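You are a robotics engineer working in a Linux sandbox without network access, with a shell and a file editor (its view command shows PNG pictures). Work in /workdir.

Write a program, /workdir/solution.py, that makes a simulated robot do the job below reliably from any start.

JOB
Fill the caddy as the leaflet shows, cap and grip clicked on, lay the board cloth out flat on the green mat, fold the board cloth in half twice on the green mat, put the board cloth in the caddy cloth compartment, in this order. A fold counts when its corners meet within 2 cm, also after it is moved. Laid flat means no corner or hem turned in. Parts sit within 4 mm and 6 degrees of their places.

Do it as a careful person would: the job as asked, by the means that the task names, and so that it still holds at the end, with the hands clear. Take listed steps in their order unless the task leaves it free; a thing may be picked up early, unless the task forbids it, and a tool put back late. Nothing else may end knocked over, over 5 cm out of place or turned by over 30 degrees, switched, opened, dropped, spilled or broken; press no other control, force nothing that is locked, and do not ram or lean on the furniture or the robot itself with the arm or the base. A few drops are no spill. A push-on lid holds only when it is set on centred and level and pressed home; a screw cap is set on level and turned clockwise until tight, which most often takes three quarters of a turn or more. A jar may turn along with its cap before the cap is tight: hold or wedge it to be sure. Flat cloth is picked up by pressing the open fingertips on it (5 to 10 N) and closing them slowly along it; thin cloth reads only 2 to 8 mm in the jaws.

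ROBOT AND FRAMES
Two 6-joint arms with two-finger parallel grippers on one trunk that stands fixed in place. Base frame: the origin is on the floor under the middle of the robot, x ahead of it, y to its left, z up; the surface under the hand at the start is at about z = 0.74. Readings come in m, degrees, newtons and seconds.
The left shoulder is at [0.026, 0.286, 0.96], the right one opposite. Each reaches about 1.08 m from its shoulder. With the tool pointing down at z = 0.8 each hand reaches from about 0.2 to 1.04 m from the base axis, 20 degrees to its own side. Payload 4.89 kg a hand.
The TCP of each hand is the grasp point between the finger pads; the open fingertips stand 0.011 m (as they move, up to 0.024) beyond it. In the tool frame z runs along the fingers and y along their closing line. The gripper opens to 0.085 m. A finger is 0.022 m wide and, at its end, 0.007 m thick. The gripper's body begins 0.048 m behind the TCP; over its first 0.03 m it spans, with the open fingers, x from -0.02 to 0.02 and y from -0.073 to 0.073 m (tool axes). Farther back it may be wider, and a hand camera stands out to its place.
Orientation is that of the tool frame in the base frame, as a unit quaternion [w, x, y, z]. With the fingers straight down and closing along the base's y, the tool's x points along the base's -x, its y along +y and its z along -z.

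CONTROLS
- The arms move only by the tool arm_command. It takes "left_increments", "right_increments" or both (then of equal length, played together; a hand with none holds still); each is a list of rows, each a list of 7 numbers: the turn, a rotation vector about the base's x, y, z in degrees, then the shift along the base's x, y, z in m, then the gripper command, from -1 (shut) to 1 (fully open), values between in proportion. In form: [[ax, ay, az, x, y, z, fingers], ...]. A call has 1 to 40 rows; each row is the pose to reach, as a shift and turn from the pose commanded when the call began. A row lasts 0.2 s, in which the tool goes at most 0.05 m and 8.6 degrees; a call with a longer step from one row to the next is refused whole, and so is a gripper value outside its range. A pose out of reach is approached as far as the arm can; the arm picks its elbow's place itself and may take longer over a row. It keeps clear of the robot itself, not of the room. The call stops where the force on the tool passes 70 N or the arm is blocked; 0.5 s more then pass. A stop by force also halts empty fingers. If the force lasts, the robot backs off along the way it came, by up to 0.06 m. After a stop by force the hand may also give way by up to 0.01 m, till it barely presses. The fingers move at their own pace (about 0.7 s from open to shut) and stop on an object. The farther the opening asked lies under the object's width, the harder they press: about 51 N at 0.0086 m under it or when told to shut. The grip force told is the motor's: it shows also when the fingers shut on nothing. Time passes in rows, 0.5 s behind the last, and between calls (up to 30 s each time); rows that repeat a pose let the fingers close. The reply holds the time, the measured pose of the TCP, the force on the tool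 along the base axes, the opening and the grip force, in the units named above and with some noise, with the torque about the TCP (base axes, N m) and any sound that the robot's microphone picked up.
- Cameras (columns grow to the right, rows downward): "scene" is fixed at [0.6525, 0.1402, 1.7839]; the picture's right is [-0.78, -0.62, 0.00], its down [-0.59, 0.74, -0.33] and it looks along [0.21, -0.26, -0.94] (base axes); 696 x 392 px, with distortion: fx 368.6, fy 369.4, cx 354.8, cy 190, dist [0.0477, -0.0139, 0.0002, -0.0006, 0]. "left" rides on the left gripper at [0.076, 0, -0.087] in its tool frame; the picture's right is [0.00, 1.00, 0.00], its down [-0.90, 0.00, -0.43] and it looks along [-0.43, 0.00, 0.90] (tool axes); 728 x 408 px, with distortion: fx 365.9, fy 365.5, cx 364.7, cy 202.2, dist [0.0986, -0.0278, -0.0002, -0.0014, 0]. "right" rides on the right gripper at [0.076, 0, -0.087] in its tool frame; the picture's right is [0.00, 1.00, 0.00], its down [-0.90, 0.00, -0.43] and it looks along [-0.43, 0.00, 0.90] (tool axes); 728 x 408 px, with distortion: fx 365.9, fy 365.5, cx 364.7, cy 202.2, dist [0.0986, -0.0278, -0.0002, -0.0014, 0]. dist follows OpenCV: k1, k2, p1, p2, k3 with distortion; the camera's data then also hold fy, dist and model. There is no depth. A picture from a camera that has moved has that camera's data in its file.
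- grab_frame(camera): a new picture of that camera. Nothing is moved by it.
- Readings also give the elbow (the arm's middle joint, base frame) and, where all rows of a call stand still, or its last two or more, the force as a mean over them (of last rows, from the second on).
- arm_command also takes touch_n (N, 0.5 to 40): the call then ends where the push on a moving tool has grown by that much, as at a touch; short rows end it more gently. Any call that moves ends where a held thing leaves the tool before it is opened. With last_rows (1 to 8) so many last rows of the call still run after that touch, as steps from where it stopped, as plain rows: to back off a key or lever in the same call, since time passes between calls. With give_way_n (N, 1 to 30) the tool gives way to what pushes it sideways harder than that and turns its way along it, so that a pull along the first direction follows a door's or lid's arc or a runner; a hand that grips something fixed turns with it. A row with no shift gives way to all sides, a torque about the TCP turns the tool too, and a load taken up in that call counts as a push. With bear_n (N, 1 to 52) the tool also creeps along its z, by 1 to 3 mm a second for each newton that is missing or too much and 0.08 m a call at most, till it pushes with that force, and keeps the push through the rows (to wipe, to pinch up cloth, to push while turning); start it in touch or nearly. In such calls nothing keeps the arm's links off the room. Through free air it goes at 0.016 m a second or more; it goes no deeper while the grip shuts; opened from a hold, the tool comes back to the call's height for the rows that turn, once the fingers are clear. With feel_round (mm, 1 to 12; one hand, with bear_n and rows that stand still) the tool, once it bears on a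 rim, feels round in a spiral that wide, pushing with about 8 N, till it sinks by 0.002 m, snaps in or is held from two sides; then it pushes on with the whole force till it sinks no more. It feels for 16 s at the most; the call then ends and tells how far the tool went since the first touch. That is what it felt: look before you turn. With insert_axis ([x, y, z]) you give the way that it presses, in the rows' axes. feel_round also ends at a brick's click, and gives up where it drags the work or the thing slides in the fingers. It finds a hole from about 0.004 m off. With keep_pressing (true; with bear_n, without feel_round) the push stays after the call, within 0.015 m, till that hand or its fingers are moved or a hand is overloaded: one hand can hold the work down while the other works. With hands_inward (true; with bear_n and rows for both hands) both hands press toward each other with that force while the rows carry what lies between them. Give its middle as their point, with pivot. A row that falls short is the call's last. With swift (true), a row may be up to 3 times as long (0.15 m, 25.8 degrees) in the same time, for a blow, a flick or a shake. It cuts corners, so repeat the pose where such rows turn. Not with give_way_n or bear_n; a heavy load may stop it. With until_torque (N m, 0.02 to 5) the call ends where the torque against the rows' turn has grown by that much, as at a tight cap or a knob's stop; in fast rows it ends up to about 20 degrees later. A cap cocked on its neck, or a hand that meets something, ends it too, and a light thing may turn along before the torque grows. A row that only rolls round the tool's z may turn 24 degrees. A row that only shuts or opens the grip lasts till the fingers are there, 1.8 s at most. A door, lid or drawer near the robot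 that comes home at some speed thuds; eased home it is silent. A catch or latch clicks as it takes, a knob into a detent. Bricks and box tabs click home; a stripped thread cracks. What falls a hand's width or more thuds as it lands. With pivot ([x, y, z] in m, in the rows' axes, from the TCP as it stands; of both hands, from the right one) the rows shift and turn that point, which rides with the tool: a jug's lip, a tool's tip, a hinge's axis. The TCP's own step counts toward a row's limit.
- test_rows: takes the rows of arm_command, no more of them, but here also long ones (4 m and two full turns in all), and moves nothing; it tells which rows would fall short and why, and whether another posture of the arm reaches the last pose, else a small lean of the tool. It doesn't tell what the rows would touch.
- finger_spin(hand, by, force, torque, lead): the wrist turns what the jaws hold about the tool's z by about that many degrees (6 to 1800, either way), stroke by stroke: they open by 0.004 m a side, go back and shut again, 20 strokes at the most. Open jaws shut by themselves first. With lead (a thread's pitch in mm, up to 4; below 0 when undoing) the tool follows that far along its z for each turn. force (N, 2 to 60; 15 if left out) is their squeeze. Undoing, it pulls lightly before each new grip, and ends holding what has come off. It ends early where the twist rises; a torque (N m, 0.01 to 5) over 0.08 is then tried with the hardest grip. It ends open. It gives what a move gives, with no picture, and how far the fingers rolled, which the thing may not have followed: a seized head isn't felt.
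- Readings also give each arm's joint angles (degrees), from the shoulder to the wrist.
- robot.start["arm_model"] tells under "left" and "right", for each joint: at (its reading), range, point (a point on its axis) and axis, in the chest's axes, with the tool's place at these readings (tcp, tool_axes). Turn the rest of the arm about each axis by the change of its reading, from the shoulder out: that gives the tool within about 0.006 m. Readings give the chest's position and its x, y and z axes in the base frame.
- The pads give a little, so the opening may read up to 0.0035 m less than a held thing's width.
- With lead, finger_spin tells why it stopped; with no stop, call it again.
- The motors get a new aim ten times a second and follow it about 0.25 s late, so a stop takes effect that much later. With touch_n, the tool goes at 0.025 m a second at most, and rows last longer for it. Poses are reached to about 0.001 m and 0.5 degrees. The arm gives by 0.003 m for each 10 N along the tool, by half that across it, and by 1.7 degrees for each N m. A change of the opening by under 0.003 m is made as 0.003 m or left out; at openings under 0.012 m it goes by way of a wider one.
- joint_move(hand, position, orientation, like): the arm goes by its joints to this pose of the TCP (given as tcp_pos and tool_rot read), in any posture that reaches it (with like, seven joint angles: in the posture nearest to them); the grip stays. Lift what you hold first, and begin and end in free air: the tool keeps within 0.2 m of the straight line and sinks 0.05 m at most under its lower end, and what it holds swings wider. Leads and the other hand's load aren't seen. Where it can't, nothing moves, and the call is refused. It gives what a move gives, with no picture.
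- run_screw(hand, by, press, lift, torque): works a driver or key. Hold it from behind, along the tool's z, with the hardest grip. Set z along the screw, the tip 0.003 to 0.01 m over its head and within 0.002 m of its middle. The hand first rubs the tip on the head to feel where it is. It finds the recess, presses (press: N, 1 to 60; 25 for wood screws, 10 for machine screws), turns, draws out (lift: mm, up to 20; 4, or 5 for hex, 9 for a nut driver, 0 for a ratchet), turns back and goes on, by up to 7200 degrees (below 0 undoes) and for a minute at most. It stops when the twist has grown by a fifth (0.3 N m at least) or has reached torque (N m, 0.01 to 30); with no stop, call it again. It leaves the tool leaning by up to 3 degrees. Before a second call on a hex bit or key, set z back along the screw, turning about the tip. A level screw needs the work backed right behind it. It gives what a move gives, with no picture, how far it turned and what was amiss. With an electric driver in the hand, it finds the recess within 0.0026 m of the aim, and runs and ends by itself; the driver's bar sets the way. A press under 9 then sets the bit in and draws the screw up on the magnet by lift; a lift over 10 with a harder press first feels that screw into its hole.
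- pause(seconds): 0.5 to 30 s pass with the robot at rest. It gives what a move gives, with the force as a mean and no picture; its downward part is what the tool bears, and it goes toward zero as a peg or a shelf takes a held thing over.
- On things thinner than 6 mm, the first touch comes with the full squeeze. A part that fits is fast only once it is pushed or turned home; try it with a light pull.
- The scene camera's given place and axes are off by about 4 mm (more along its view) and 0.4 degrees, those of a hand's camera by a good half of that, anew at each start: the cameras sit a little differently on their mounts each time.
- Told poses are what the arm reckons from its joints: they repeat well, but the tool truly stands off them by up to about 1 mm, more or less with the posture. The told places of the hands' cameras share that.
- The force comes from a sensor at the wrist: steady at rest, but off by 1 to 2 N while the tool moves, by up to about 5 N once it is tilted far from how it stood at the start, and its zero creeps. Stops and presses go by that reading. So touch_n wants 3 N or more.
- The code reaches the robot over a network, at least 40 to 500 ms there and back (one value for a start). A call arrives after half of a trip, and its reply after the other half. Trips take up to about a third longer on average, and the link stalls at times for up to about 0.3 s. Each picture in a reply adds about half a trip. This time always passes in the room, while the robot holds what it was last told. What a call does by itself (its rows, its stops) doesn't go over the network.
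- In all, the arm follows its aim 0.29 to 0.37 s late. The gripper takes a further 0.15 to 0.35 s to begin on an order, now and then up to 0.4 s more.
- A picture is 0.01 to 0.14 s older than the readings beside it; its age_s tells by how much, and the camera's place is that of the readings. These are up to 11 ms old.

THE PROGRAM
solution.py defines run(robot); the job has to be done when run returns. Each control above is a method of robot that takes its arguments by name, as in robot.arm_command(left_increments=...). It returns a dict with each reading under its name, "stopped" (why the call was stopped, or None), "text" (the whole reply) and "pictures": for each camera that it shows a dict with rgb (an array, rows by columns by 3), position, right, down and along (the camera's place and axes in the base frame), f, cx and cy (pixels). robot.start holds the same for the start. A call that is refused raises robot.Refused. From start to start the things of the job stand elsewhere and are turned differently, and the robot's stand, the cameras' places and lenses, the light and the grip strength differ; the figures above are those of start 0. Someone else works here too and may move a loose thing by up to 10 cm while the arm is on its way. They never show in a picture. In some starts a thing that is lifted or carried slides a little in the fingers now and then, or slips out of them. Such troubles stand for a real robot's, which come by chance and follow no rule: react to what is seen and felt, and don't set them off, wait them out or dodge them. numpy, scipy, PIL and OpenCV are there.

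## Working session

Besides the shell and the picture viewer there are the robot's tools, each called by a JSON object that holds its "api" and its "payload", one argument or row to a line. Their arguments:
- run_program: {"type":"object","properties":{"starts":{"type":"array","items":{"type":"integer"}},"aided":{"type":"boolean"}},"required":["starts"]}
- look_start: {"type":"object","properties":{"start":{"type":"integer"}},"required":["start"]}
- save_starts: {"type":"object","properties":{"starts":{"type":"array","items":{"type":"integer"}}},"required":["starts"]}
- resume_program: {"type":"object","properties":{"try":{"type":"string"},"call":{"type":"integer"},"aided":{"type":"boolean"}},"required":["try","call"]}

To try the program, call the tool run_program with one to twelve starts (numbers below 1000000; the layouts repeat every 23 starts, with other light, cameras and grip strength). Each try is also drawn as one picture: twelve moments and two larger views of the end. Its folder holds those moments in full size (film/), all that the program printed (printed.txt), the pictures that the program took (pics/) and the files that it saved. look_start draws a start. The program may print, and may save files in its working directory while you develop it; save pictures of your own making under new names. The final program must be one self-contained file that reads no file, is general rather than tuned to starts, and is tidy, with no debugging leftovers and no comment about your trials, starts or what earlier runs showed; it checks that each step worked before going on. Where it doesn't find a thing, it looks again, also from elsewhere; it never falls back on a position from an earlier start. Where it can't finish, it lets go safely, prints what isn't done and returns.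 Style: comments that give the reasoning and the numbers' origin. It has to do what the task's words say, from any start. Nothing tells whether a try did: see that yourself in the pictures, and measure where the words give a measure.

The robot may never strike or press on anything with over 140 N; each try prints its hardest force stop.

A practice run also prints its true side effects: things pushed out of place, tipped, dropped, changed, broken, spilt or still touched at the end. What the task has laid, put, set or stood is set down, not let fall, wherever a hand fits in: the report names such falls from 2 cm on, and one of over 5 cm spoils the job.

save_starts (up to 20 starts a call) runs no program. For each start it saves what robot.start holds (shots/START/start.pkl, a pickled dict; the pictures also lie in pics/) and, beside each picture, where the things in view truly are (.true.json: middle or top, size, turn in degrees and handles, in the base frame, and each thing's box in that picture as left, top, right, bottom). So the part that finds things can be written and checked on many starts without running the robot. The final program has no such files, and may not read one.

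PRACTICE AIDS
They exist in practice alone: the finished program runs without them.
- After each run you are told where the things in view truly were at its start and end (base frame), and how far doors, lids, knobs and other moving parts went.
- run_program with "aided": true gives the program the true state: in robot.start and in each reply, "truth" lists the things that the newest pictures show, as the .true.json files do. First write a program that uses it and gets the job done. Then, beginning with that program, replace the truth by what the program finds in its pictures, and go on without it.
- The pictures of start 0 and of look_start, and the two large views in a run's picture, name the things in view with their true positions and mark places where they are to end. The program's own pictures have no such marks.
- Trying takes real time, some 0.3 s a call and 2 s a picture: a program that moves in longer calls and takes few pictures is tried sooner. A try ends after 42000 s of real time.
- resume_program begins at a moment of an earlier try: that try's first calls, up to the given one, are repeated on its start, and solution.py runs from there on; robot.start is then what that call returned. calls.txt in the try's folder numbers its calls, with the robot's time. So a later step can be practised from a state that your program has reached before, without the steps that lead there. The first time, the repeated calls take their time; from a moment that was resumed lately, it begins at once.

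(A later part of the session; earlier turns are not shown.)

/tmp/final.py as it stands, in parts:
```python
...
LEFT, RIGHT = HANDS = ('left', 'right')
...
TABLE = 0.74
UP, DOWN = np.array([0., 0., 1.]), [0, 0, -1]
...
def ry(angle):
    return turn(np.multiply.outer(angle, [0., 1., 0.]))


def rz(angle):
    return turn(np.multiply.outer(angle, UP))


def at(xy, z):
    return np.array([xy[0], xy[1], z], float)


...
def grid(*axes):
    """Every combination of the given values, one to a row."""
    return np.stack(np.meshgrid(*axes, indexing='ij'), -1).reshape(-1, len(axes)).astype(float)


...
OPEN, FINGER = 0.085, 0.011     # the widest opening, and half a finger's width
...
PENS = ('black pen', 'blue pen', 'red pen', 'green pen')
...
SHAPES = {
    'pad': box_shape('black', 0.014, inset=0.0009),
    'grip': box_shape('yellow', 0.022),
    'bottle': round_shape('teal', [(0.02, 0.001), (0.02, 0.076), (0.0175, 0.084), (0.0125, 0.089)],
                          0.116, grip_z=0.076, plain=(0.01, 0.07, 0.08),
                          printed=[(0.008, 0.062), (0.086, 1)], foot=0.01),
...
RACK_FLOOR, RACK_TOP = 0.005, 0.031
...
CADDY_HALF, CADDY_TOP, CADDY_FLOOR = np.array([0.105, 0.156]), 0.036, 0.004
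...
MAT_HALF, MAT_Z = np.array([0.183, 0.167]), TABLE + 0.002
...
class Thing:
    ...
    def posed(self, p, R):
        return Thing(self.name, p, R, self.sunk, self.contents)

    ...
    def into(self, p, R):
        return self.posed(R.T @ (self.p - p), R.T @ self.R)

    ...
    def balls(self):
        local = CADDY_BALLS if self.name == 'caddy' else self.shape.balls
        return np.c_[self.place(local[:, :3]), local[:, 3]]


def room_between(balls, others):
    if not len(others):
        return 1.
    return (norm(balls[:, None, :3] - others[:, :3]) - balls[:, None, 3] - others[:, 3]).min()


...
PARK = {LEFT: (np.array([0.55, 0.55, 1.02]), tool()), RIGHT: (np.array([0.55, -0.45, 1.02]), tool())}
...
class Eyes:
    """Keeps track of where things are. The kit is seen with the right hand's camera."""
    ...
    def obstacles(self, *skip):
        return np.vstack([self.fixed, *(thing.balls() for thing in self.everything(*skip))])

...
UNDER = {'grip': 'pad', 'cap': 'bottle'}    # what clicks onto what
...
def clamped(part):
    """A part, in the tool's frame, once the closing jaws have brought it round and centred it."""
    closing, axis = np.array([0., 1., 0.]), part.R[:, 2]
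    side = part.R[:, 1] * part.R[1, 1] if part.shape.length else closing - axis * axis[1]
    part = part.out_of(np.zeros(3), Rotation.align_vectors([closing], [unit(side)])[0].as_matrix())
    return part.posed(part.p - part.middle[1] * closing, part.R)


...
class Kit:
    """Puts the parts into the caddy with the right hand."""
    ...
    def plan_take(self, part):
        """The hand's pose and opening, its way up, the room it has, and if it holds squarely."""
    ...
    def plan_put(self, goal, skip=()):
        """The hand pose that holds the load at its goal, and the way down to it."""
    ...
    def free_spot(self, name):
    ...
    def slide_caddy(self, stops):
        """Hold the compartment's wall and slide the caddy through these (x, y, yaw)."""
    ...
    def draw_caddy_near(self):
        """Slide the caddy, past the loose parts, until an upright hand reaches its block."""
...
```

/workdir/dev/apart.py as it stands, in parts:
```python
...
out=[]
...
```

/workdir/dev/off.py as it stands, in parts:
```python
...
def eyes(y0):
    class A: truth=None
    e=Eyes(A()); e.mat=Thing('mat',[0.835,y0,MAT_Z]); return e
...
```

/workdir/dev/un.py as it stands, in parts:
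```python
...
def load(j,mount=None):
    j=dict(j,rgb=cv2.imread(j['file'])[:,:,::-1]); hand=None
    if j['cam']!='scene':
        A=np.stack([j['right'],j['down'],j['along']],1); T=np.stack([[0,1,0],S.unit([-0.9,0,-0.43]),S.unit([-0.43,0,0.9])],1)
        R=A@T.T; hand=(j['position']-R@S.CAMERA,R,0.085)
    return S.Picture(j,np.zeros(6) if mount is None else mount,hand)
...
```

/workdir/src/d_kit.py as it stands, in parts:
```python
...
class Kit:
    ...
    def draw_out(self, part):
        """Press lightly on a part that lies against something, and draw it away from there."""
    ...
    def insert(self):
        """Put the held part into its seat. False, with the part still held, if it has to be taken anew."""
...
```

{"api": "run_program", "payload": {
  "starts": [202,301,302,303,304,305,306,307],
  "aided": true
}}

```text
start 202: the program ran to its end; ended at 395 s after 205 calls; force stops 0; side effects: none; picture: runs/131_start202/film.png
truly, at the start (base frame, m): kit caddy middle [0.794, -0.119, 0.759], turned -112.0 degrees; kit pen middle [0.945, -0.428, 0.812], turned -90.0 degrees; kit pen middle [0.945, -0.336, 0.812], turned -90.0 degrees; kit pen middle [0.945, -0.474, 0.812], turned -90.0 degrees; kit pen middle [0.945, -0.382, 0.812], turned -90.0 degrees; cleaner bottle middle [1.045, -0.321, 0.798], turned -108.0 degrees; eraser pad middle [0.74, -0.369, 0.751], turned 91.0 degrees; spray cap middle [1.022, -0.413, 0.755], turned -68.0 degrees; eraser grip middle [0.854, -0.412, 0.751], turned -12.0 degrees; board cloth middle [0.842, 0.327, 0.762], its own corners [[0.782, 0.236, 0.747], [0.821, 0.331, 0.741], [0.87, 0.465, 0.741], [0.839, 0.269, 0.764]], 19% lying open; green mat top [0.835, 0.108, 0.742], turned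 -90.0 degrees; caddy cloth compartment top [0.746, -0.099, 0.746], turned -112.0 degrees
truly, at the end (base frame, m): kit caddy middle [0.755, -0.293, 0.758], turned -90.0 degrees; kit pen middle [0.888, -0.21, 0.812], turned -27.0 degrees; kit pen middle [0.888, -0.246, 0.812], turned 42.0 degrees; kit pen middle [0.889, -0.282, 0.812], turned 6.0 degrees; kit pen middle [0.889, -0.318, 0.812], turned -1.0 degrees; cleaner bottle middle [0.86, -0.366, 0.803], turned -78.0 degrees; eraser pad middle [0.837, -0.259, 0.782], turned 90.0 degrees; spray cap middle [0.86, -0.366, 0.851], turned -32.0 degrees; eraser grip middle [0.837, -0.259, 0.797], turned 90.0 degrees; board cloth middle [0.842, 0.327, 0.762], its own corners [[0.782, 0.236, 0.747], [0.821, 0.331, 0.741], [0.87, 0.465, 0.741], [0.839, 0.269, 0.764]], 19% lying open; green mat top [0.835, 0.108, 0.742], turned -90.0 degrees; caddy cloth compartment top [0.703, -0.294, 0.744], turned -90.0 degrees
NOT IN PLACE cap
   found cap [ 0.8411 -0.2254  0.8381] 1.0000
DONE

start 301: the program ran to its end; ended at 329 s after 185 calls; force stops 0; side effects: none; picture: runs/131_start301/film.png
truly, at the start (base frame, m): kit caddy middle [0.76, -0.118, 0.759], turned -177.0 degrees; kit pen middle [0.945, -0.428, 0.812], turned -90.0 degrees; kit pen middle [0.945, -0.336, 0.812], turned -90.0 degrees; kit pen middle [0.945, -0.474, 0.812], turned -90.0 degrees; kit pen middle [0.945, -0.382, 0.812], turned -90.0 degrees; cleaner bottle middle [0.968, -0.253, 0.798], turned -42.0 degrees; eraser pad middle [0.825, -0.399, 0.751], turned -119.0 degrees; spray cap middle [1.024, -0.455, 0.755], turned 141.0 degrees; eraser grip middle [0.737, -0.581, 0.751], turned 166.0 degrees; board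 cloth middle [0.87, 0.356, 0.76], its own corners [[0.759, 0.319, 0.741], [0.872, 0.333, 0.741], [0.947, 0.454, 0.741], [0.874, 0.292, 0.742]], 23% lying open; green mat top [0.835, 0.108, 0.742], turned -90.0 degrees; caddy cloth compartment top [0.758, -0.066, 0.746], turned -177.0 degrees
truly, at the end (base frame, m): kit caddy middle [0.754, -0.294, 0.758], turned -90.0 degrees; kit pen middle [0.888, -0.21, 0.812], turned 13.0 degrees; kit pen middle [0.888, -0.246, 0.812], turned 46.0 degrees; kit pen middle [0.888, -0.282, 0.812], turned 16.0 degrees; kit pen middle [0.888, -0.318, 0.812], turned 6.0 degrees; cleaner bottle middle [0.859, -0.366, 0.803], turned 57.0 degrees; eraser pad middle [0.835, -0.258, 0.782], turned -90.0 degrees; spray cap middle [0.859, -0.366, 0.851], turned -111.0 degrees; eraser grip middle [0.835, -0.258, 0.797], turned -90.0 degrees; board cloth middle [0.87, 0.356, 0.76], its own corners [[0.759, 0.319, 0.741], [0.872, 0.333, 0.741], [0.947, 0.454, 0.741], [0.874, 0.292, 0.742]], 23% lying open; green mat top [0.835, 0.108, 0.742], turned -90.0 degrees; caddy cloth compartment top [0.702, -0.294, 0.744], turned -90.0 degrees
DONE

start 302: the program ran to its end; ended at 291 s after 184 calls; force stops 0; side effects: none; picture: runs/131_start302/film.png
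truly, at the start (base frame, m): kit caddy middle [0.765, -0.004, 0.76], turned -161.0 degrees; kit pen middle [0.945, -0.328, 0.812], turned -90.0 degrees; kit pen middle [0.945, -0.236, 0.812], turned -90.0 degrees; kit pen middle [0.945, -0.374, 0.812], turned -90.0 degrees; kit pen middle [0.945, -0.282, 0.812], turned -90.0 degrees; cleaner bottle middle [0.837, -0.258, 0.798], turned -160.0 degrees; eraser pad middle [0.697, -0.271, 0.751], turned -45.0 degrees; spray cap middle [1.033, -0.386, 0.755], turned -31.0 degrees; eraser grip middle [0.875, -0.49, 0.751], turned -152.0 degrees; board cloth middle [0.877, 0.426, 0.759], its own corners [[0.771, 0.399, 0.741], [0.873, 0.407, 0.741], [0.978, 0.521, 0.741], [0.863, 0.364, 0.743]], 26% lying open; green mat top [0.835, 0.208, 0.742], turned -90.0 degrees; caddy cloth compartment top [0.748, 0.046, 0.746], turned -161.0 degrees
truly, at the end (base frame, m): kit caddy middle [0.755, -0.197, 0.758], turned -90.0 degrees; kit pen middle [0.89, -0.114, 0.812], turned -7.0 degrees; kit pen middle [0.889, -0.15, 0.812], turned 34.0 degrees; kit pen middle [0.89, -0.186, 0.812], turned -1.0 degrees; kit pen middle [0.89, -0.222, 0.812], turned -8.0 degrees; cleaner bottle middle [0.86, -0.271, 0.803], turned -80.0 degrees; eraser pad middle [0.837, -0.162, 0.782], turned 90.0 degrees; spray cap middle [0.86, -0.271, 0.851], turned 60.0 degrees; eraser grip middle [0.837, -0.162, 0.797], turned -90.0 degrees; board cloth middle [0.877, 0.426, 0.759], its own corners [[0.771, 0.399, 0.741], [0.873, 0.407, 0.741], [0.978, 0.521, 0.741], [0.863, 0.364, 0.743]], 26% lying open; green mat top [0.835, 0.208, 0.742], turned -90.0 degrees; caddy cloth compartment top [0.703, -0.197, 0.744], turned -90.0 degrees
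DONE

start 303: the program ran to its end; ended at 393 s after 207 calls; force stops 0; side effects: none; picture: runs/131_start303/film.png
truly, at the start (base frame, m): kit caddy middle [0.798, -0.118, 0.759], turned -111.0 degrees; kit pen middle [0.945, -0.428, 0.812], turned -90.0 degrees; kit pen middle [0.945, -0.336, 0.812], turned -90.0 degrees; kit pen middle [0.945, -0.474, 0.812], turned -90.0 degrees; kit pen middle [0.945, -0.382, 0.812], turned -90.0 degrees; cleaner bottle middle [0.866, -0.329, 0.798], turned -16.0 degrees; eraser pad middle [0.85, -0.508, 0.751], turned -65.0 degrees; spray cap middle [1.013, -0.329, 0.755], turned 27.0 degrees; eraser grip middle [0.757, -0.37, 0.751], turned -161.0 degrees; board cloth middle [0.825, 0.334, 0.761], its own corners [[0.769, 0.238, 0.744], [0.814, 0.323, 0.741], [0.835, 0.477, 0.741], [0.817, 0.282, 0.787]], 20% lying open; green mat top [0.835, 0.108, 0.742], turned -90.0 degrees; caddy cloth compartment top [0.75, -0.1, 0.746], turned -111.0 degrees
truly, at the end (base frame, m): kit caddy middle [0.752, -0.294, 0.758], turned -90.0 degrees; kit pen middle [0.885, -0.21, 0.812], turned -21.0 degrees; kit pen middle [0.886, -0.246, 0.812], turned 43.0 degrees; kit pen middle [0.885, -0.282, 0.812], turned -3.0 degrees; kit pen middle [0.887, -0.318, 0.812], turned -8.0 degrees; cleaner bottle middle [0.857, -0.366, 0.803], turned 11.0 degrees; eraser pad middle [0.834, -0.259, 0.782], turned -90.0 degrees; spray cap middle [0.857, -0.366, 0.851], turned 58.0 degrees; eraser grip middle [0.834, -0.259, 0.797], turned -90.0 degrees; board cloth middle [0.825, 0.334, 0.761], its own corners [[0.769, 0.238, 0.744], [0.814, 0.323, 0.741], [0.835, 0.477, 0.741], [0.817, 0.282, 0.787]], 20%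 lying open; green mat top [0.835, 0.108, 0.742], turned -90.0 degrees; caddy cloth compartment top [0.7, -0.294, 0.744], turned -90.0 degrees
DONE

start 304: the program ran to its end; ended at 388 s after 238 calls; force stops 0; side effects: none; picture: runs/131_start304/film.png
truly, at the start (base frame, m): kit caddy middle [0.852, -0.216, 0.759], turned 103.0 degrees; kit pen middle [0.945, -0.528, 0.812], turned -90.0 degrees; kit pen middle [0.945, -0.436, 0.812], turned -90.0 degrees; kit pen middle [0.945, -0.574, 0.812], turned -90.0 degrees; kit pen middle [0.945, -0.482, 0.812], turned -90.0 degrees; cleaner bottle middle [0.652, -0.519, 0.798], turned 86.0 degrees; eraser pad middle [0.814, -0.468, 0.751], turned 1.0 degrees; spray cap middle [0.998, -0.539, 0.755], turned -129.0 degrees; eraser grip middle [0.866, -0.66, 0.751], turned -68.0 degrees; board cloth middle [0.836, 0.192, 0.763], its own corners [[0.731, 0.125, 0.745], [0.826, 0.184, 0.741], [0.894, 0.309, 0.743], [0.846, 0.125, 0.743]], 22% lying open; green mat top [0.835, 0.008, 0.742], turned -90.0 degrees; caddy cloth compartment top [0.903, -0.204, 0.746], turned 103.0 degrees
truly, at the end (base frame, m): kit caddy middle [0.852, -0.216, 0.759], turned 103.0 degrees; kit pen middle [0.742, -0.327, 0.812], turned 47.0 degrees; kit pen middle [0.733, -0.293, 0.813], turned -81.0 degrees; kit pen middle [0.724, -0.258, 0.813], turned -145.0 degrees; kit pen middle [0.716, -0.223, 0.813], turned -69.0 degrees; cleaner bottle middle [0.652, -0.519, 0.798], turned 86.0 degrees; eraser pad middle [0.8, -0.474, 0.751], turned 15.0 degrees; spray cap middle [0.998, -0.539, 0.755], turned -129.0 degrees; eraser grip middle [0.866, -0.66, 0.751], turned -68.0 degrees; board cloth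 middle [0.836, 0.192, 0.763], its own corners [[0.731, 0.125, 0.745], [0.826, 0.184, 0.741], [0.894, 0.309, 0.743], [0.846, 0.125, 0.743]], 22% lying open; green mat top [0.835, 0.008, 0.742], turned -90.0 degrees; caddy cloth compartment top [0.903, -0.204, 0.746], turned 103.0 degrees
Looking again, because the pad has slipped.
   found pad [ 0.8954 -0.3571  0.74  ] 1.0000
boxed in pad
boxed in pad
boxed in pad
boxed in pad
boxed in pad
DRAW OUT [ 0.2739 -0.9618 -0.    ] -0.0050 (np.int64(8), array([0.   , 0.   , 0.141]), np.float64(0.02223973447084427))
Looking again, because there was no room to take the pad.
   found pad [ 0.902  -0.3792  0.74  ] 1.0000
solution.py:1209: RuntimeWarning: invalid value encountered in arccos
  dbg('take', name, part.p, 'lean %.0f' % np.degrees(np.arccos(-R[2, 2])), 'roll %.0f' % posture(RIGHT, p, R)[1], way, plan.room, square)  #DBG
TROUBLE the pad is not in its place

start 305: the program ran to its end; ended at 393 s after 195 calls; force stops 0; side effects: none; picture: runs/131_start305/film.png
truly, at the start (base frame, m): kit caddy middle [0.814, -0.053, 0.76], turned -120.0 degrees; kit pen middle [0.945, -0.428, 0.812], turned -90.0 degrees; kit pen middle [0.945, -0.336, 0.812], turned -90.0 degrees; kit pen middle [0.945, -0.474, 0.812], turned -90.0 degrees; kit pen middle [0.945, -0.382, 0.812], turned -90.0 degrees; cleaner bottle middle [1.032, -0.283, 0.798], turned 111.0 degrees; eraser pad middle [1.009, -0.597, 0.751], turned -135.0 degrees; spray cap middle [0.739, -0.352, 0.755], turned 40.0 degrees; eraser grip middle [0.786, -0.541, 0.751], turned -32.0 degrees; board cloth middle [0.824, 0.338, 0.76], its own corners [[0.771, 0.249, 0.744], [0.809, 0.329, 0.741], [0.829, 0.483, 0.741], [0.876, 0.272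, 0.745]], 20% lying open; green mat top [0.835, 0.108, 0.742], turned -90.0 degrees; caddy cloth compartment top [0.769, -0.026, 0.746], turned -120.0 degrees
truly, at the end (base frame, m): kit caddy middle [0.755, -0.292, 0.758], turned -90.0 degrees; kit pen middle [0.89, -0.21, 0.812], turned -14.0 degrees; kit pen middle [0.89, -0.247, 0.812], turned 38.0 degrees; kit pen middle [0.89, -0.283, 0.812], turned -1.0 degrees; kit pen middle [0.889, -0.319, 0.812], turned -10.0 degrees; cleaner bottle middle [0.86, -0.367, 0.803], turned 147.0 degrees; eraser pad middle [0.838, -0.257, 0.782], turned -90.0 degrees; spray cap middle [0.86, -0.367, 0.851], turned 80.0 degrees; eraser grip middle [0.838, -0.257, 0.797], turned 90.0 degrees; board cloth middle [0.824, 0.338, 0.76], its own corners [[0.771, 0.249, 0.744], [0.809, 0.329, 0.741], [0.829, 0.483, 0.741], [0.876, 0.272, 0.745]], 20% lying open; green mat top [0.835, 0.108, 0.742], turned -90.0 degrees; caddy cloth compartment top [0.703, -0.292, 0.744], turned -90.0 degrees
DONE

start 306: the program ran to its end; ended at 393 s after 219 calls; force stops 0; side effects: none; picture: runs/131_start306/film.png
truly, at the start (base frame, m): kit caddy middle [0.852, -0.168, 0.758], turned 89.0 degrees; kit pen middle [0.945, -0.428, 0.812], turned -90.0 degrees; kit pen middle [0.945, -0.336, 0.812], turned -90.0 degrees; kit pen middle [0.945, -0.474, 0.812], turned -90.0 degrees; kit pen middle [0.945, -0.382, 0.812], turned -90.0 degrees; cleaner bottle middle [0.76, -0.556, 0.798], turned 147.0 degrees; eraser pad middle [0.667, -0.383, 0.751], turned -44.0 degrees; spray cap middle [0.872, -0.501, 0.755], turned 79.0 degrees; eraser grip middle [0.817, -0.414, 0.751], turned -89.0 degrees; board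 cloth middle [0.788, 0.344, 0.759], its own corners [[0.676, 0.307, 0.741], [0.779, 0.323, 0.741], [0.885, 0.449, 0.741], [0.791, 0.267, 0.744]], 26% lying open; green mat top [0.835, 0.108, 0.742], turned -90.0 degrees; caddy cloth compartment top [0.904, -0.169, 0.744], turned 89.0 degrees
truly, at the end (base frame, m): kit caddy middle [0.754, -0.293, 0.758], turned -90.0 degrees; kit pen middle [0.887, -0.209, 0.812], turned 107.0 degrees; kit pen middle [0.888, -0.245, 0.812], turned 63.0 degrees; kit pen middle [0.888, -0.281, 0.812], turned 32.0 degrees; kit pen middle [0.889, -0.317, 0.812], turned 23.0 degrees; cleaner bottle middle [0.86, -0.365, 0.803], turned 11.0 degrees; eraser pad middle [0.835, -0.257, 0.782], turned 90.0 degrees; spray cap middle [0.86, -0.365, 0.851], turned -69.0 degrees; eraser grip middle [0.835, -0.257, 0.797], turned 91.0 degrees; board cloth middle [0.788, 0.344, 0.759], its own corners [[0.676, 0.307, 0.741], [0.779, 0.323, 0.741], [0.885, 0.449, 0.741], [0.791, 0.267, 0.744]], 26% lying open; green mat top [0.835, 0.108, 0.742], turned -90.0 degrees; caddy cloth compartment top [0.702, -0.293, 0.744], turned -90.0 degrees
MOVED grip False
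DONE

start 307: the program ran to its end; ended at 409 s after 202 calls; force stops 0; side effects: none; picture: runs/131_start307/film.png
truly, at the start (base frame, m): kit caddy middle [0.857, -0.108, 0.76], turned -107.0 degrees; kit pen middle [0.945, -0.478, 0.812], turned -90.0 degrees; kit pen middle [0.945, -0.386, 0.812], turned -90.0 degrees; kit pen middle [0.945, -0.524, 0.812], turned -90.0 degrees; kit pen middle [0.945, -0.432, 0.812], turned -90.0 degrees; cleaner bottle middle [1.132, -0.404, 0.798], turned -61.0 degrees; eraser pad middle [0.755, -0.52, 0.751], turned 29.0 degrees; spray cap middle [1.059, -0.447, 0.755], turned 28.0 degrees; eraser grip middle [0.825, -0.339, 0.751], turned -177.0 degrees; board cloth middle [0.848, 0.242, 0.762], its own corners [[0.76, 0.172, 0.743], [0.847, 0.232, 0.742], [0.898, 0.363, 0.741], [0.854, 0.18, 0.743]], 25% lying open; green mat top [0.835, 0.058, 0.742], turned -90.0 degrees; caddy cloth compartment top [0.807, -0.093, 0.746], turned -107.0 degrees
truly, at the end (base frame, m): kit caddy middle [0.753, -0.301, 0.758], turned -90.0 degrees; kit pen middle [0.887, -0.22, 0.812], turned -32.0 degrees; kit pen middle [0.887, -0.257, 0.812], turned 43.0 degrees; kit pen middle [0.887, -0.292, 0.812], turned 3.0 degrees; kit pen middle [0.887, -0.328, 0.812], turned -4.0 degrees; cleaner bottle middle [0.856, -0.376, 0.803], turned -33.0 degrees; eraser pad middle [0.836, -0.267, 0.782], turned 90.0 degrees; spray cap middle [0.856, -0.376, 0.851], turned 55.0 degrees; eraser grip middle [0.836, -0.267, 0.797], turned -90.0 degrees; board cloth middle [0.848, 0.242, 0.762], its own corners [[0.76, 0.172, 0.743], [0.847, 0.232, 0.742], [0.898, 0.363, 0.741], [0.854, 0.18, 0.743]], 25% lying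 open; green mat top [0.835, 0.058, 0.742], turned -90.0 degrees; caddy cloth compartment top [0.701, -0.301, 0.744], turned -90.0 degrees
NOT IN PLACE bottle
   found bottle [ 0.856  -0.2304  0.7458] 1.0000
DONE
```

```bash
cd /workdir && grep -E '^(take|put|boxed|  set down|DRAW)' runs/131_start304/log.txt | cut -c1-130; grep -c boxed runs/1[012]*_start*/log.txt runs/[6-9][0-9]_start*/log.txt 2>/dev/null | grep -v ':0'; ls dev/*.py | xargs -n1 basename | tr '\n' ' '; grep -l SLIPPED runs/*/log.txt | wc -l; grep -l '^calibrated' runs/*/log.txt | wc -l; grep -h SLIPPED runs/*/log.txt | awk '{print $2}' | sort | uniq -c
```

```text
take pad [ 0.8141 -0.4686  0.74  ] lean 0 roll 15 [0.   0.   0.15] 0.0305 True
put pad [ 0.7803 -0.2684  0.7999] roll 102 [0.    0.    0.118]
boxed in pad
take blue pen [ 0.9446 -0.4366  0.745 ] lean 15 roll -42 [0.     0.     0.1498] 0.0125 True
put blue pen [ 0.7307 -0.291   0.8666] roll -44 [0.     0.     0.1488]
boxed in pad
take green pen [ 0.9447 -0.4827  0.745 ] lean 15 roll -42 [0.     0.     0.1498] 0.0135 True
put green pen [ 0.7137 -0.2209  0.8666] roll -40 [0.     0.     0.1488]
boxed in pad
take black pen [ 0.9447 -0.5285  0.745 ] lean 15 roll -35 [0.     0.     0.1498] 0.0127 True
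put black pen [ 0.7402 -0.3292  0.8661] roll 97 [0.     0.     0.1488]
boxed in pad
take red pen [ 0.9452 -0.575   0.745 ] lean 15 roll -3 [0.     0.     0.1498] 0.0140 True
put red pen [ 0.7242 -0.2566  0.8671] roll -84 [0.     0.     0.1488]
boxed in pad
DRAW OUT [ 0.2739 -0.9618 -0.    ] -0.0050 (np.int64(8), array([0.   , 0.   , 0.141]), np.float64(0.02223973447084427))
take pad [ 0.902  -0.3792  0.74  ] lean 0 roll 23 [0.   0.   0.15] 0.0156 False
  set down pad [ 0.8   -0.474  0.74 ] [0. 0. 1.] [ 0.      0.0004 -0.0002]
take pad [ 0.8   -0.474  0.74 ] lean 0 roll 30 [0.   0.   0.15] 0.0305 True
  set down pad [ 0.8   -0.474  0.74 ] [0. 0. 1.] [ 0.0004  0.0003 -0.0001]
take pad [ 0.8   -0.474  0.74 ] lean 0 roll 31 [0.   0.   0.15] 0.0305 True
  set down pad [ 0.8   -0.474  0.74 ] [0. 0. 1.] [-0.0001 -0.0003  0.0001]
take pad [ 0.8   -0.474  0.74 ] lean 0 roll 31 [0.   0.   0.15] 0.0305 True
  set down pad [ 0.8   -0.474  0.74 ] [0. 0. 1.] [-0.0001  0.0001 -0.0003]
take pad [ 0.8   -0.474  0.74 ] lean 0 roll 30 [0.   0.   0.15] 0.0305 True
  set down pad [ 0.8   -0.474  0.74 ] [0. 0. 1.] [-0.0001  0.0001  0.0001]
take pad [ 0.8   -0.474  0.74 ] lean nan roll 30 [0.   0.   0.15] 0.0305 True
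  set down pad [ 0.8   -0.474  0.74 ] [0. 0. 1.] [ 0.0001  0.0001 -0.    ]
take pad [ 0.8   -0.474  0.74 ] lean 0 roll 30 [0.   0.   0.15] 0.0305 True
  set down pad [ 0.8   -0.474  0.74 ] [0. 0. 1.] [ 0.0004  0.0004 -0.    ]
take pad [ 0.8   -0.474  0.74 ] lean 0 roll 30 [0.   0.   0.15] 0.0305 True
  set down pad [ 0.8   -0.474  0.74 ] [0. 0. 1.] [-0.0001 -0.0004 -0.0002]
runs/100_start143/log.txt:1
runs/125_start166/log.txt:1
runs/127_start179/log.txt:1
runs/127_start193/log.txt:1
apart.py back.py c1.py cases.py chk.py chk_heap.py cl.py core.py cp.py curl.py curl2.py curl3.py cv.py cy2.py cy3.py cyc.py dents.py e1.py e10.py e11.py e12.py e13.py e14.py e15.py e16.py e17.py e18.py e19.py e2.py e20.py e21.py e22.py e23.py e3.py e4.py e5.py e6.py e7.py e8.py e9.py ed.py est.py ev.py f_cloth_v1.py final.py final_130.py flats.py g1.py g2.py gape.py k1.py k2.py k3.py k4.py k5.py k6.py k7.py lay.py layers.py lf.py lib0.py m1.py m2.py mont.py off.py pad.py pics.py pin.py r1.py rect.py rows.py seq.py sheet.py showc.py sol065.py spine.py st.py stacks.py sub.py t_carry_corner.py tile.py tm.py tops.py tops1.py un.py un2.py v.py v1.py v10.py v11.py v12.py v2.py v3.py v4.py v5.py v6.py v7.py v8.py v9.py views.py w1.py w2.py w3.py w4.py x.py x2.py 37
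32
      9 black
     15 bottle
      5 cap
      7 green
     20 grip
     15 pad
      1 red
```

```bash
cd /workdir && ls shots | wc -l && ls shots/$(ls shots | head -1)/pics && python3 -c "
import json,glob
j=json.load(open(sorted(glob.glob('shots/*/pics/*scene.true.json'))[0])); print(type(j)); print(str(j)[:700])" && cat > dev/mc.py <<'EOF'
import sys,json,glob,importlib.util,numpy as np
spec=importlib.util.spec_from_file_location('S','/tmp/final.py'); S=importlib.util.module_from_spec(spec); spec.loader.exec_module(S)
globals().update({k:v for k,v in vars(S).items() if not k.startswith('__')})
class FA:
    gap={LEFT:OPEN,RIGHT:OPEN}; now=PARK[RIGHT]
    def pose(s,h): return s.now
def world(f):
    J=json.load(open(f)); J=J['things'] if isinstance(J,dict) else J; T={t['name']:t for t in J}
    need={'pad':'eraser pad','grip':'eraser grip','bottle':'cleaner bottle','cap':'spray cap','caddy':'kit caddy'}
    if not all(v in T for v in [*need.values(),'green mat']): return None
    arms=FA(); eyes=Eyes(arms); kit=Kit(arms,eyes); m=T['green mat']; eyes.mat=Thing('mat',at(m.get('top',m.get('centre')),MAT_Z)); y=eyes.mat.p[1]
    for k,v in need.items(): eyes.things[k]=Thing(k,at(T[v]['centre'],TABLE+0.001*(k=='caddy')),rz(T[v]['yaw']))
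    for k,p in enumerate(PENS): eyes.things[p]=Thing(p,[0.945,y-0.444-0.046*k,TABLE+RACK_FLOOR],sunk=RACK_TOP-0.003)
    eyes.dots=list(PENS); yy,z=grid(np.arange(y-0.42,y+0.02,0.03),np.arange(0.01,0.27,0.03)).T
    eyes.fixed=np.vstack([[[0.945,y-0.513+t,TABLE+0.015,0.019] for t in np.linspace(-0.078,0.078,13)],np.c_[1.11+0.7*z,yy,TABLE+z,np.full(len(z),0.02)]])
    def slide(stops): c=eyes.things['caddy']; eyes.things['caddy']=c.posed(at(stops[-1],c.p[2]),rz(stops[-1][2]))
    kit.slide_caddy=slide; kit.draw_caddy_near(); return kit
def seat(kit,name):
    c=kit.things['caddy']; g=kit.seat(name)[0]; del kit.things[name]; c.contents=(*c.contents,g.into(c.p,c.R))
def can_put(kit,name):
    part=kit.things[name]; plan=kit.plan_take(part)
    if plan is None: return '?'
    kit.eyes.load=clamped(Thing(name,part.p,part.R).into(plan.p,plan.R)); kit.arms.now=(plan.p+plan.way,plan.R)
    ok=kit.plan_put(kit.seat(name)[0],('caddy',UNDER.get(name))); kit.eyes.load=None; return 'y' if ok else 'N'
FILES={}
for f in glob.glob('/workdir/shots/*/pics/*scene.true.json'):
    J=json.load(open(f)); J=J['things'] if isinstance(J,dict) else J
    if len(J)>=12: FILES[int(f.split('/')[3])%23]=f
if __name__=='__main__':
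  for n,f in sorted(FILES.items()):
    res=[]
    for parked in (0,1):
        kit=world(f); yaw=kit.things['caddy'].yaw
        for p in PENS: seat(kit,p)
        if parked: c=kit.things['caddy']; kit.slide_caddy([(0.755,kit.eyes.mat.p[1]-0.2,-90)])
        s=''
        for name in ('pad','grip','bottle','cap'):
            kit.things[name]=Thing(name,kit.free_spot(name),kit.things[name].R); s+=can_put(kit,name); seat(kit,name)
        res.append(s)
    print(n,round(yaw),*res,end=' | ',flush=True)
EOF
time python3 dev/mc.py
```

```text
23
000_left.json
000_left.png
000_left.true.json
000_right.json
000_right.png
000_right.true.json
000_scene.json
000_scene.png
000_scene.true.json
<class 'dict'>
{'time_s': 0.0, 'things': [{'name': 'kit caddy', 'centre': [0.789, -0.145, 0.76], 'size': [0.21, 0.312, 0.036], 'yaw': -145.0, 'tilt': 1, 'foot_top_z': [0.74, 0.779], 'box': [338, 154, 417, 265]}, {'name': 'kit pen', 'centre': [0.945, -0.478, 0.812], 'size': [0.016, 0.016, 0.134], 'yaw': -90.0, 'tilt': 0, 'foot_top_z': [0.745, 0.879], 'box': [400, 75, 410, 101]}, {'name': 'kit pen', 'centre': [0.945, -0.386, 0.812], 'size': [0.016, 0.016, 0.134], 'yaw': -90.0, 'tilt': 0, 'foot_top_z': [0.745, 0.879], 'box': [383, 96, 391, 121]}, {'name': 'kit pen', 'centre': [0.945, -0.524, 0.812], 'size': [0.016, 0.016, 0.134], 'yaw': -90.0, 'tilt': 0, 'foot_top_z': [0.745, 0.879], 'box': [409, 64, 419, 91]
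0 -145 NNyy NNyy | 1 -106 NNyy NNyy | 2 -177 NNyy NNyy | 3 -161 NNyy NNyy | 4 -111 NNyy NNyy | 5 103 NNyy NNyy | 6 -120 NNyy NNyy | 7 89 NNyy NNyy | 8 -107 NNyy NNyy | 9 -89 NNyy NNyy | 10 -106 NNyy NNyy | 11 167 NNyy NNyy | 12 156 NNyy NNyy | 13 -157 NNyy NNyy | 14 162 NNyy NNyy | 15 -117 NNyy NNyy | 16 -146 NNyy NNyy | 17 -113 NNyy NNyy | 18 -112 NNyy NNyy | 19 -170 NNyy NNyy | 20 -152 NNyy NNyy | 21 -97 NNyy NNyy | 22 -70 NNyy NNyy | 
real	1m11.409s
user	1m28.456s
sys	0m0.925s
```

```bash
cd /workdir && cat > dev/mc2.py <<'EOF'
import sys; sys.path.insert(0,'/workdir/dev')
from mc import *
import time,pickle
rng=np.random.default_rng(int(sys.argv[1])); t0=time.time(); out=[]
class Stop(Exception): pass
def can_draw(kit,part):
    def tr(*a): raise Stop
    kit.travel=tr
    try: kit.draw_out(part)
    except Stop: return True
    return False
def ok(kit,part):
    plan=kit.plan_take(part); return plan is not None and plan.room>=0.001
W={}
import copy as C
while time.time()-t0<float(sys.argv[2]):
    n=int(rng.integers(23)); kit=world(FILES[n]); order=['pad','grip','bottle','cap',*PENS]; k=int(rng.choice([0,1,2,3,3,4,5])); name=order[k]
    for q in order[:k]: seat(kit,q)
    a,b=kit.things[name].p,kit.seat(name)[0].p; s=SHAPES[name]; xy=(a+rng.choice([0,rng.uniform()])*(b-a))[:2]+rng.normal(0,0.025,2); yaw=rng.uniform(0,360)
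    if s.length: part=Thing(name,at(xy,TABLE),rz(yaw))
    else: R=rz(yaw)@ry(90); part=Thing(name,at(xy,TABLE+s.width/2)-R[:,2]*s.height/2,R)
    if room_between(part.balls(),kit.eyes.obstacles(name))<-0.004 or xy[0]<0.61: continue
    c=kit.things['caddy']; loc=(at(xy,TABLE)-c.p)@c.R
    if (abs(loc[:2])<CADDY_HALF).all():
        if loc[1]>0.04: continue
        part=part.posed(part.p+0.005*UP,part.R)
    kit.things[name]=part
    if ok(kit,part): r='take'
    else:
        d=can_draw(kit,part); r='draw' if d else 'STUCK'
        for p in PENS:
            if p in kit.things and p!=name: del kit.things[p]
        r+='/pens' if ok(kit,part) else '/pensdraw' if not d and can_draw(kit,part) else ''
    out.append((name.split()[-1],r,n,xy.round(3).tolist(),round(yaw),round(kit.eyes.mat.p[1],3)))
pickle.dump(out,open('/tmp/mc%s.pkl'%sys.argv[1],'wb'))
EOF
export OMP_NUM_THREADS=1 OPENBLAS_NUM_THREADS=1; python3 dev/mc2.py 1 200 & python3 dev/mc2.py 2 200; wait; python3 - <<'EOF'
import pickle,collections
o=pickle.load(open('/tmp/mc1.pkl','rb'))+pickle.load(open('/tmp/mc2.pkl','rb'))
for n in ('pad','grip','bottle','cap','pen'): print(n,dict(collections.Counter(x[1] for x in o if x[0]==n)))
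print([(x[0],x[1][5:],x[3][0],round(x[3][1]-x[5],3),x[4]) for x in sorted(o) if x[1]=='STUCK' or (x[1].startswith('STUCK') and x[0] in('pad','grip'))])
EOF
```

```text
pad {'take': 228, 'draw': 3, 'STUCK/pens': 1}
grip {'take': 220, 'draw': 4, 'STUCK/pensdraw': 1}
bottle {'take': 178, 'draw/pens': 1, 'draw': 1, 'STUCK/pens': 1}
cap {'take': 458, 'STUCK': 12, 'draw': 19, 'draw/pens': 16, 'STUCK/pens': 30, 'STUCK/pensdraw': 13}
pen {'take': 193, 'STUCK': 14, 'draw': 25}
[('cap', '', 0.989, np.float64(-0.605), 264), ('cap', '', 0.975, np.float64(-0.451), 90), ('cap', '', 1.067, np.float64(-0.38), 268), ('cap', '', 0.991, np.float64(-0.584), 263), ('cap', '', 1.081, np.float64(-0.523), 86), ('cap', '', 1.088, np.float64(-0.475), 90), ('cap', '', 0.644, np.float64(-0.323), 100), ('cap', '', 0.872, np.float64(-0.284), 313), ('cap', '', 0.975, np.float64(-0.426), 67), ('cap', '', 0.868, np.float64(-0.347), 359), ('cap', '', 0.9, np.float64(-0.363), 206), ('cap', '', 0.844, np.float64(-0.337), 169), ('grip', '/pensdraw', 0.892, np.float64(-0.505), 96), ('pad', '/pens', 1.004, np.float64(-0.49), 65), ('pen', '', 0.96, np.float64(-0.412), 290), ('pen', '', 0.973, np.float64(-0.509), 87), ('pen', '', 0.988, np.float64(-0.47), 266), ('pen', '', 0.981, np.float64(-0.449), 272), ('pen', '', 0.773, np.float64(-0.357), 155), ('pen', '', 0.981, np.float64(-0.456), 275), ('pen', '', 0.989, np.float64(-0.216), 128), ('pen', '', 0.922, np.float64(-0.429), 250), ('pen', '', 0.871, np.float64(-0.401), 157), ('pen', '', 0.965, np.float64(-0.197), 36), ('pen', '', 0.938, np.float64(-0.245), 186), ('pen', '', 0.943, np.float64(-0.245), 75), ('pen', '', 0.983, np.float64(-0.457), 279), ('pen', '', 0.912, np.float64(-0.129), 141)]
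```

```bash
cd /workdir; ls src dev; grep -n "next_part" -r src; sed -n '/def next_part/,/^    def [a-z_]*(/p' src/d_kit.py | head -80
```

```text
dev:
a.png
apart.pkl
apart.py
b.png
b.sh
back.py
build.sh
c1.py
cases.py
chk.py
chk_heap.py
cl.py
core.py
cp.py
curl.py
curl2.py
curl3.py
cv.py
cy2.py
cy3.py
cyc.py
dents.pkl
dents.py
e1.py
e10.py
e11.py
e12.py
e13.py
e14.py
e15.py
e16.py
e17.py
e18.py
e19.py
e2.py
e20.py
e21.py
e22.py
e23.py
e3.py
e4.py
e5.py
e6.py
e7.py
e8.py
e9.py
ed.py
est.py
ev.py
f_cloth_v1.py
final.py
final_130.py
flats.py
g1.py
g2.py
gape.py
k1.py
k2.py
k3.py
k4.py
k5.py
k6.py
k7.py
lay.py
layers.py
lf.py
lib0.py
m1.py
m2.py
mc.py
mc2.py
mont.py
off.py
pad.py
pics.py
pin.py
r1.py
rect.py
rows.py
seq.py
sheet.py
sheet0.png
sheet1.png
sheet2.png
sheet3.png
showc.py
sol065.py
spine.py
src_076
src_077
src_079
src_080
src_085
src_089
src_091
src_093
src_100
src_101
src_112
src_124
src_127
src_130
st.py
stacks.py
sub.py
t_carry_corner.py
tags.sh
tile.py
tm.py
tops.py
tops1.py
un.py
un130.pkl
un2.py
v.py
v1.py
v10.py
v11.py
v12.py
v2.py
v3.py
v4.py
v5.py
v6.py
v7.py
v8.py
v9.py
views.py
w1.py
w2.py
w3.py
w4.py
x.py
x2.py

src:
a_base.py
b_things.py
c_eyes.py
c_see.py
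d_kit.py
e_shape.py
f_cloth.py
g_run.py
t_all.py
t_cloth.py
t_drag.py
t_draw.py
t_drop.py
t_f.py
t_k.py
t_k0.py
t_kit.py
t_lab.py
t_lib.py
t_res.py
t_survey.py
t_truth.py
t_x.py
t_y.py
z_dbg.py
src/d_kit.py:475:    def next_part(self, order):
src/d_kit.py:559:            name = self.next_part(order)
    def next_part(self, order):
        """The first of these parts, or else a pen that boxes it in."""
        part = self.things[order[0]]
        plan = self.plan_take(part)
        if (plan is not None and plan.room >= 0.004) or (part.name in PENS and part.upright):
            return part.name
        dbg('boxed in', order[0], loud=True)  #DBG
        away = {pen: norm(self.things[pen].p - part.p) for pen in order[1:] if pen in PENS}
        # Even a hand that leans by 60 degrees passes over a pen that stands 0.25 away.
        return min((pen for pen in away if away[pen] < 0.25), key=away.get, default=part.name)

    # ---- the caddy

    def slide_caddy(self, stops):
```

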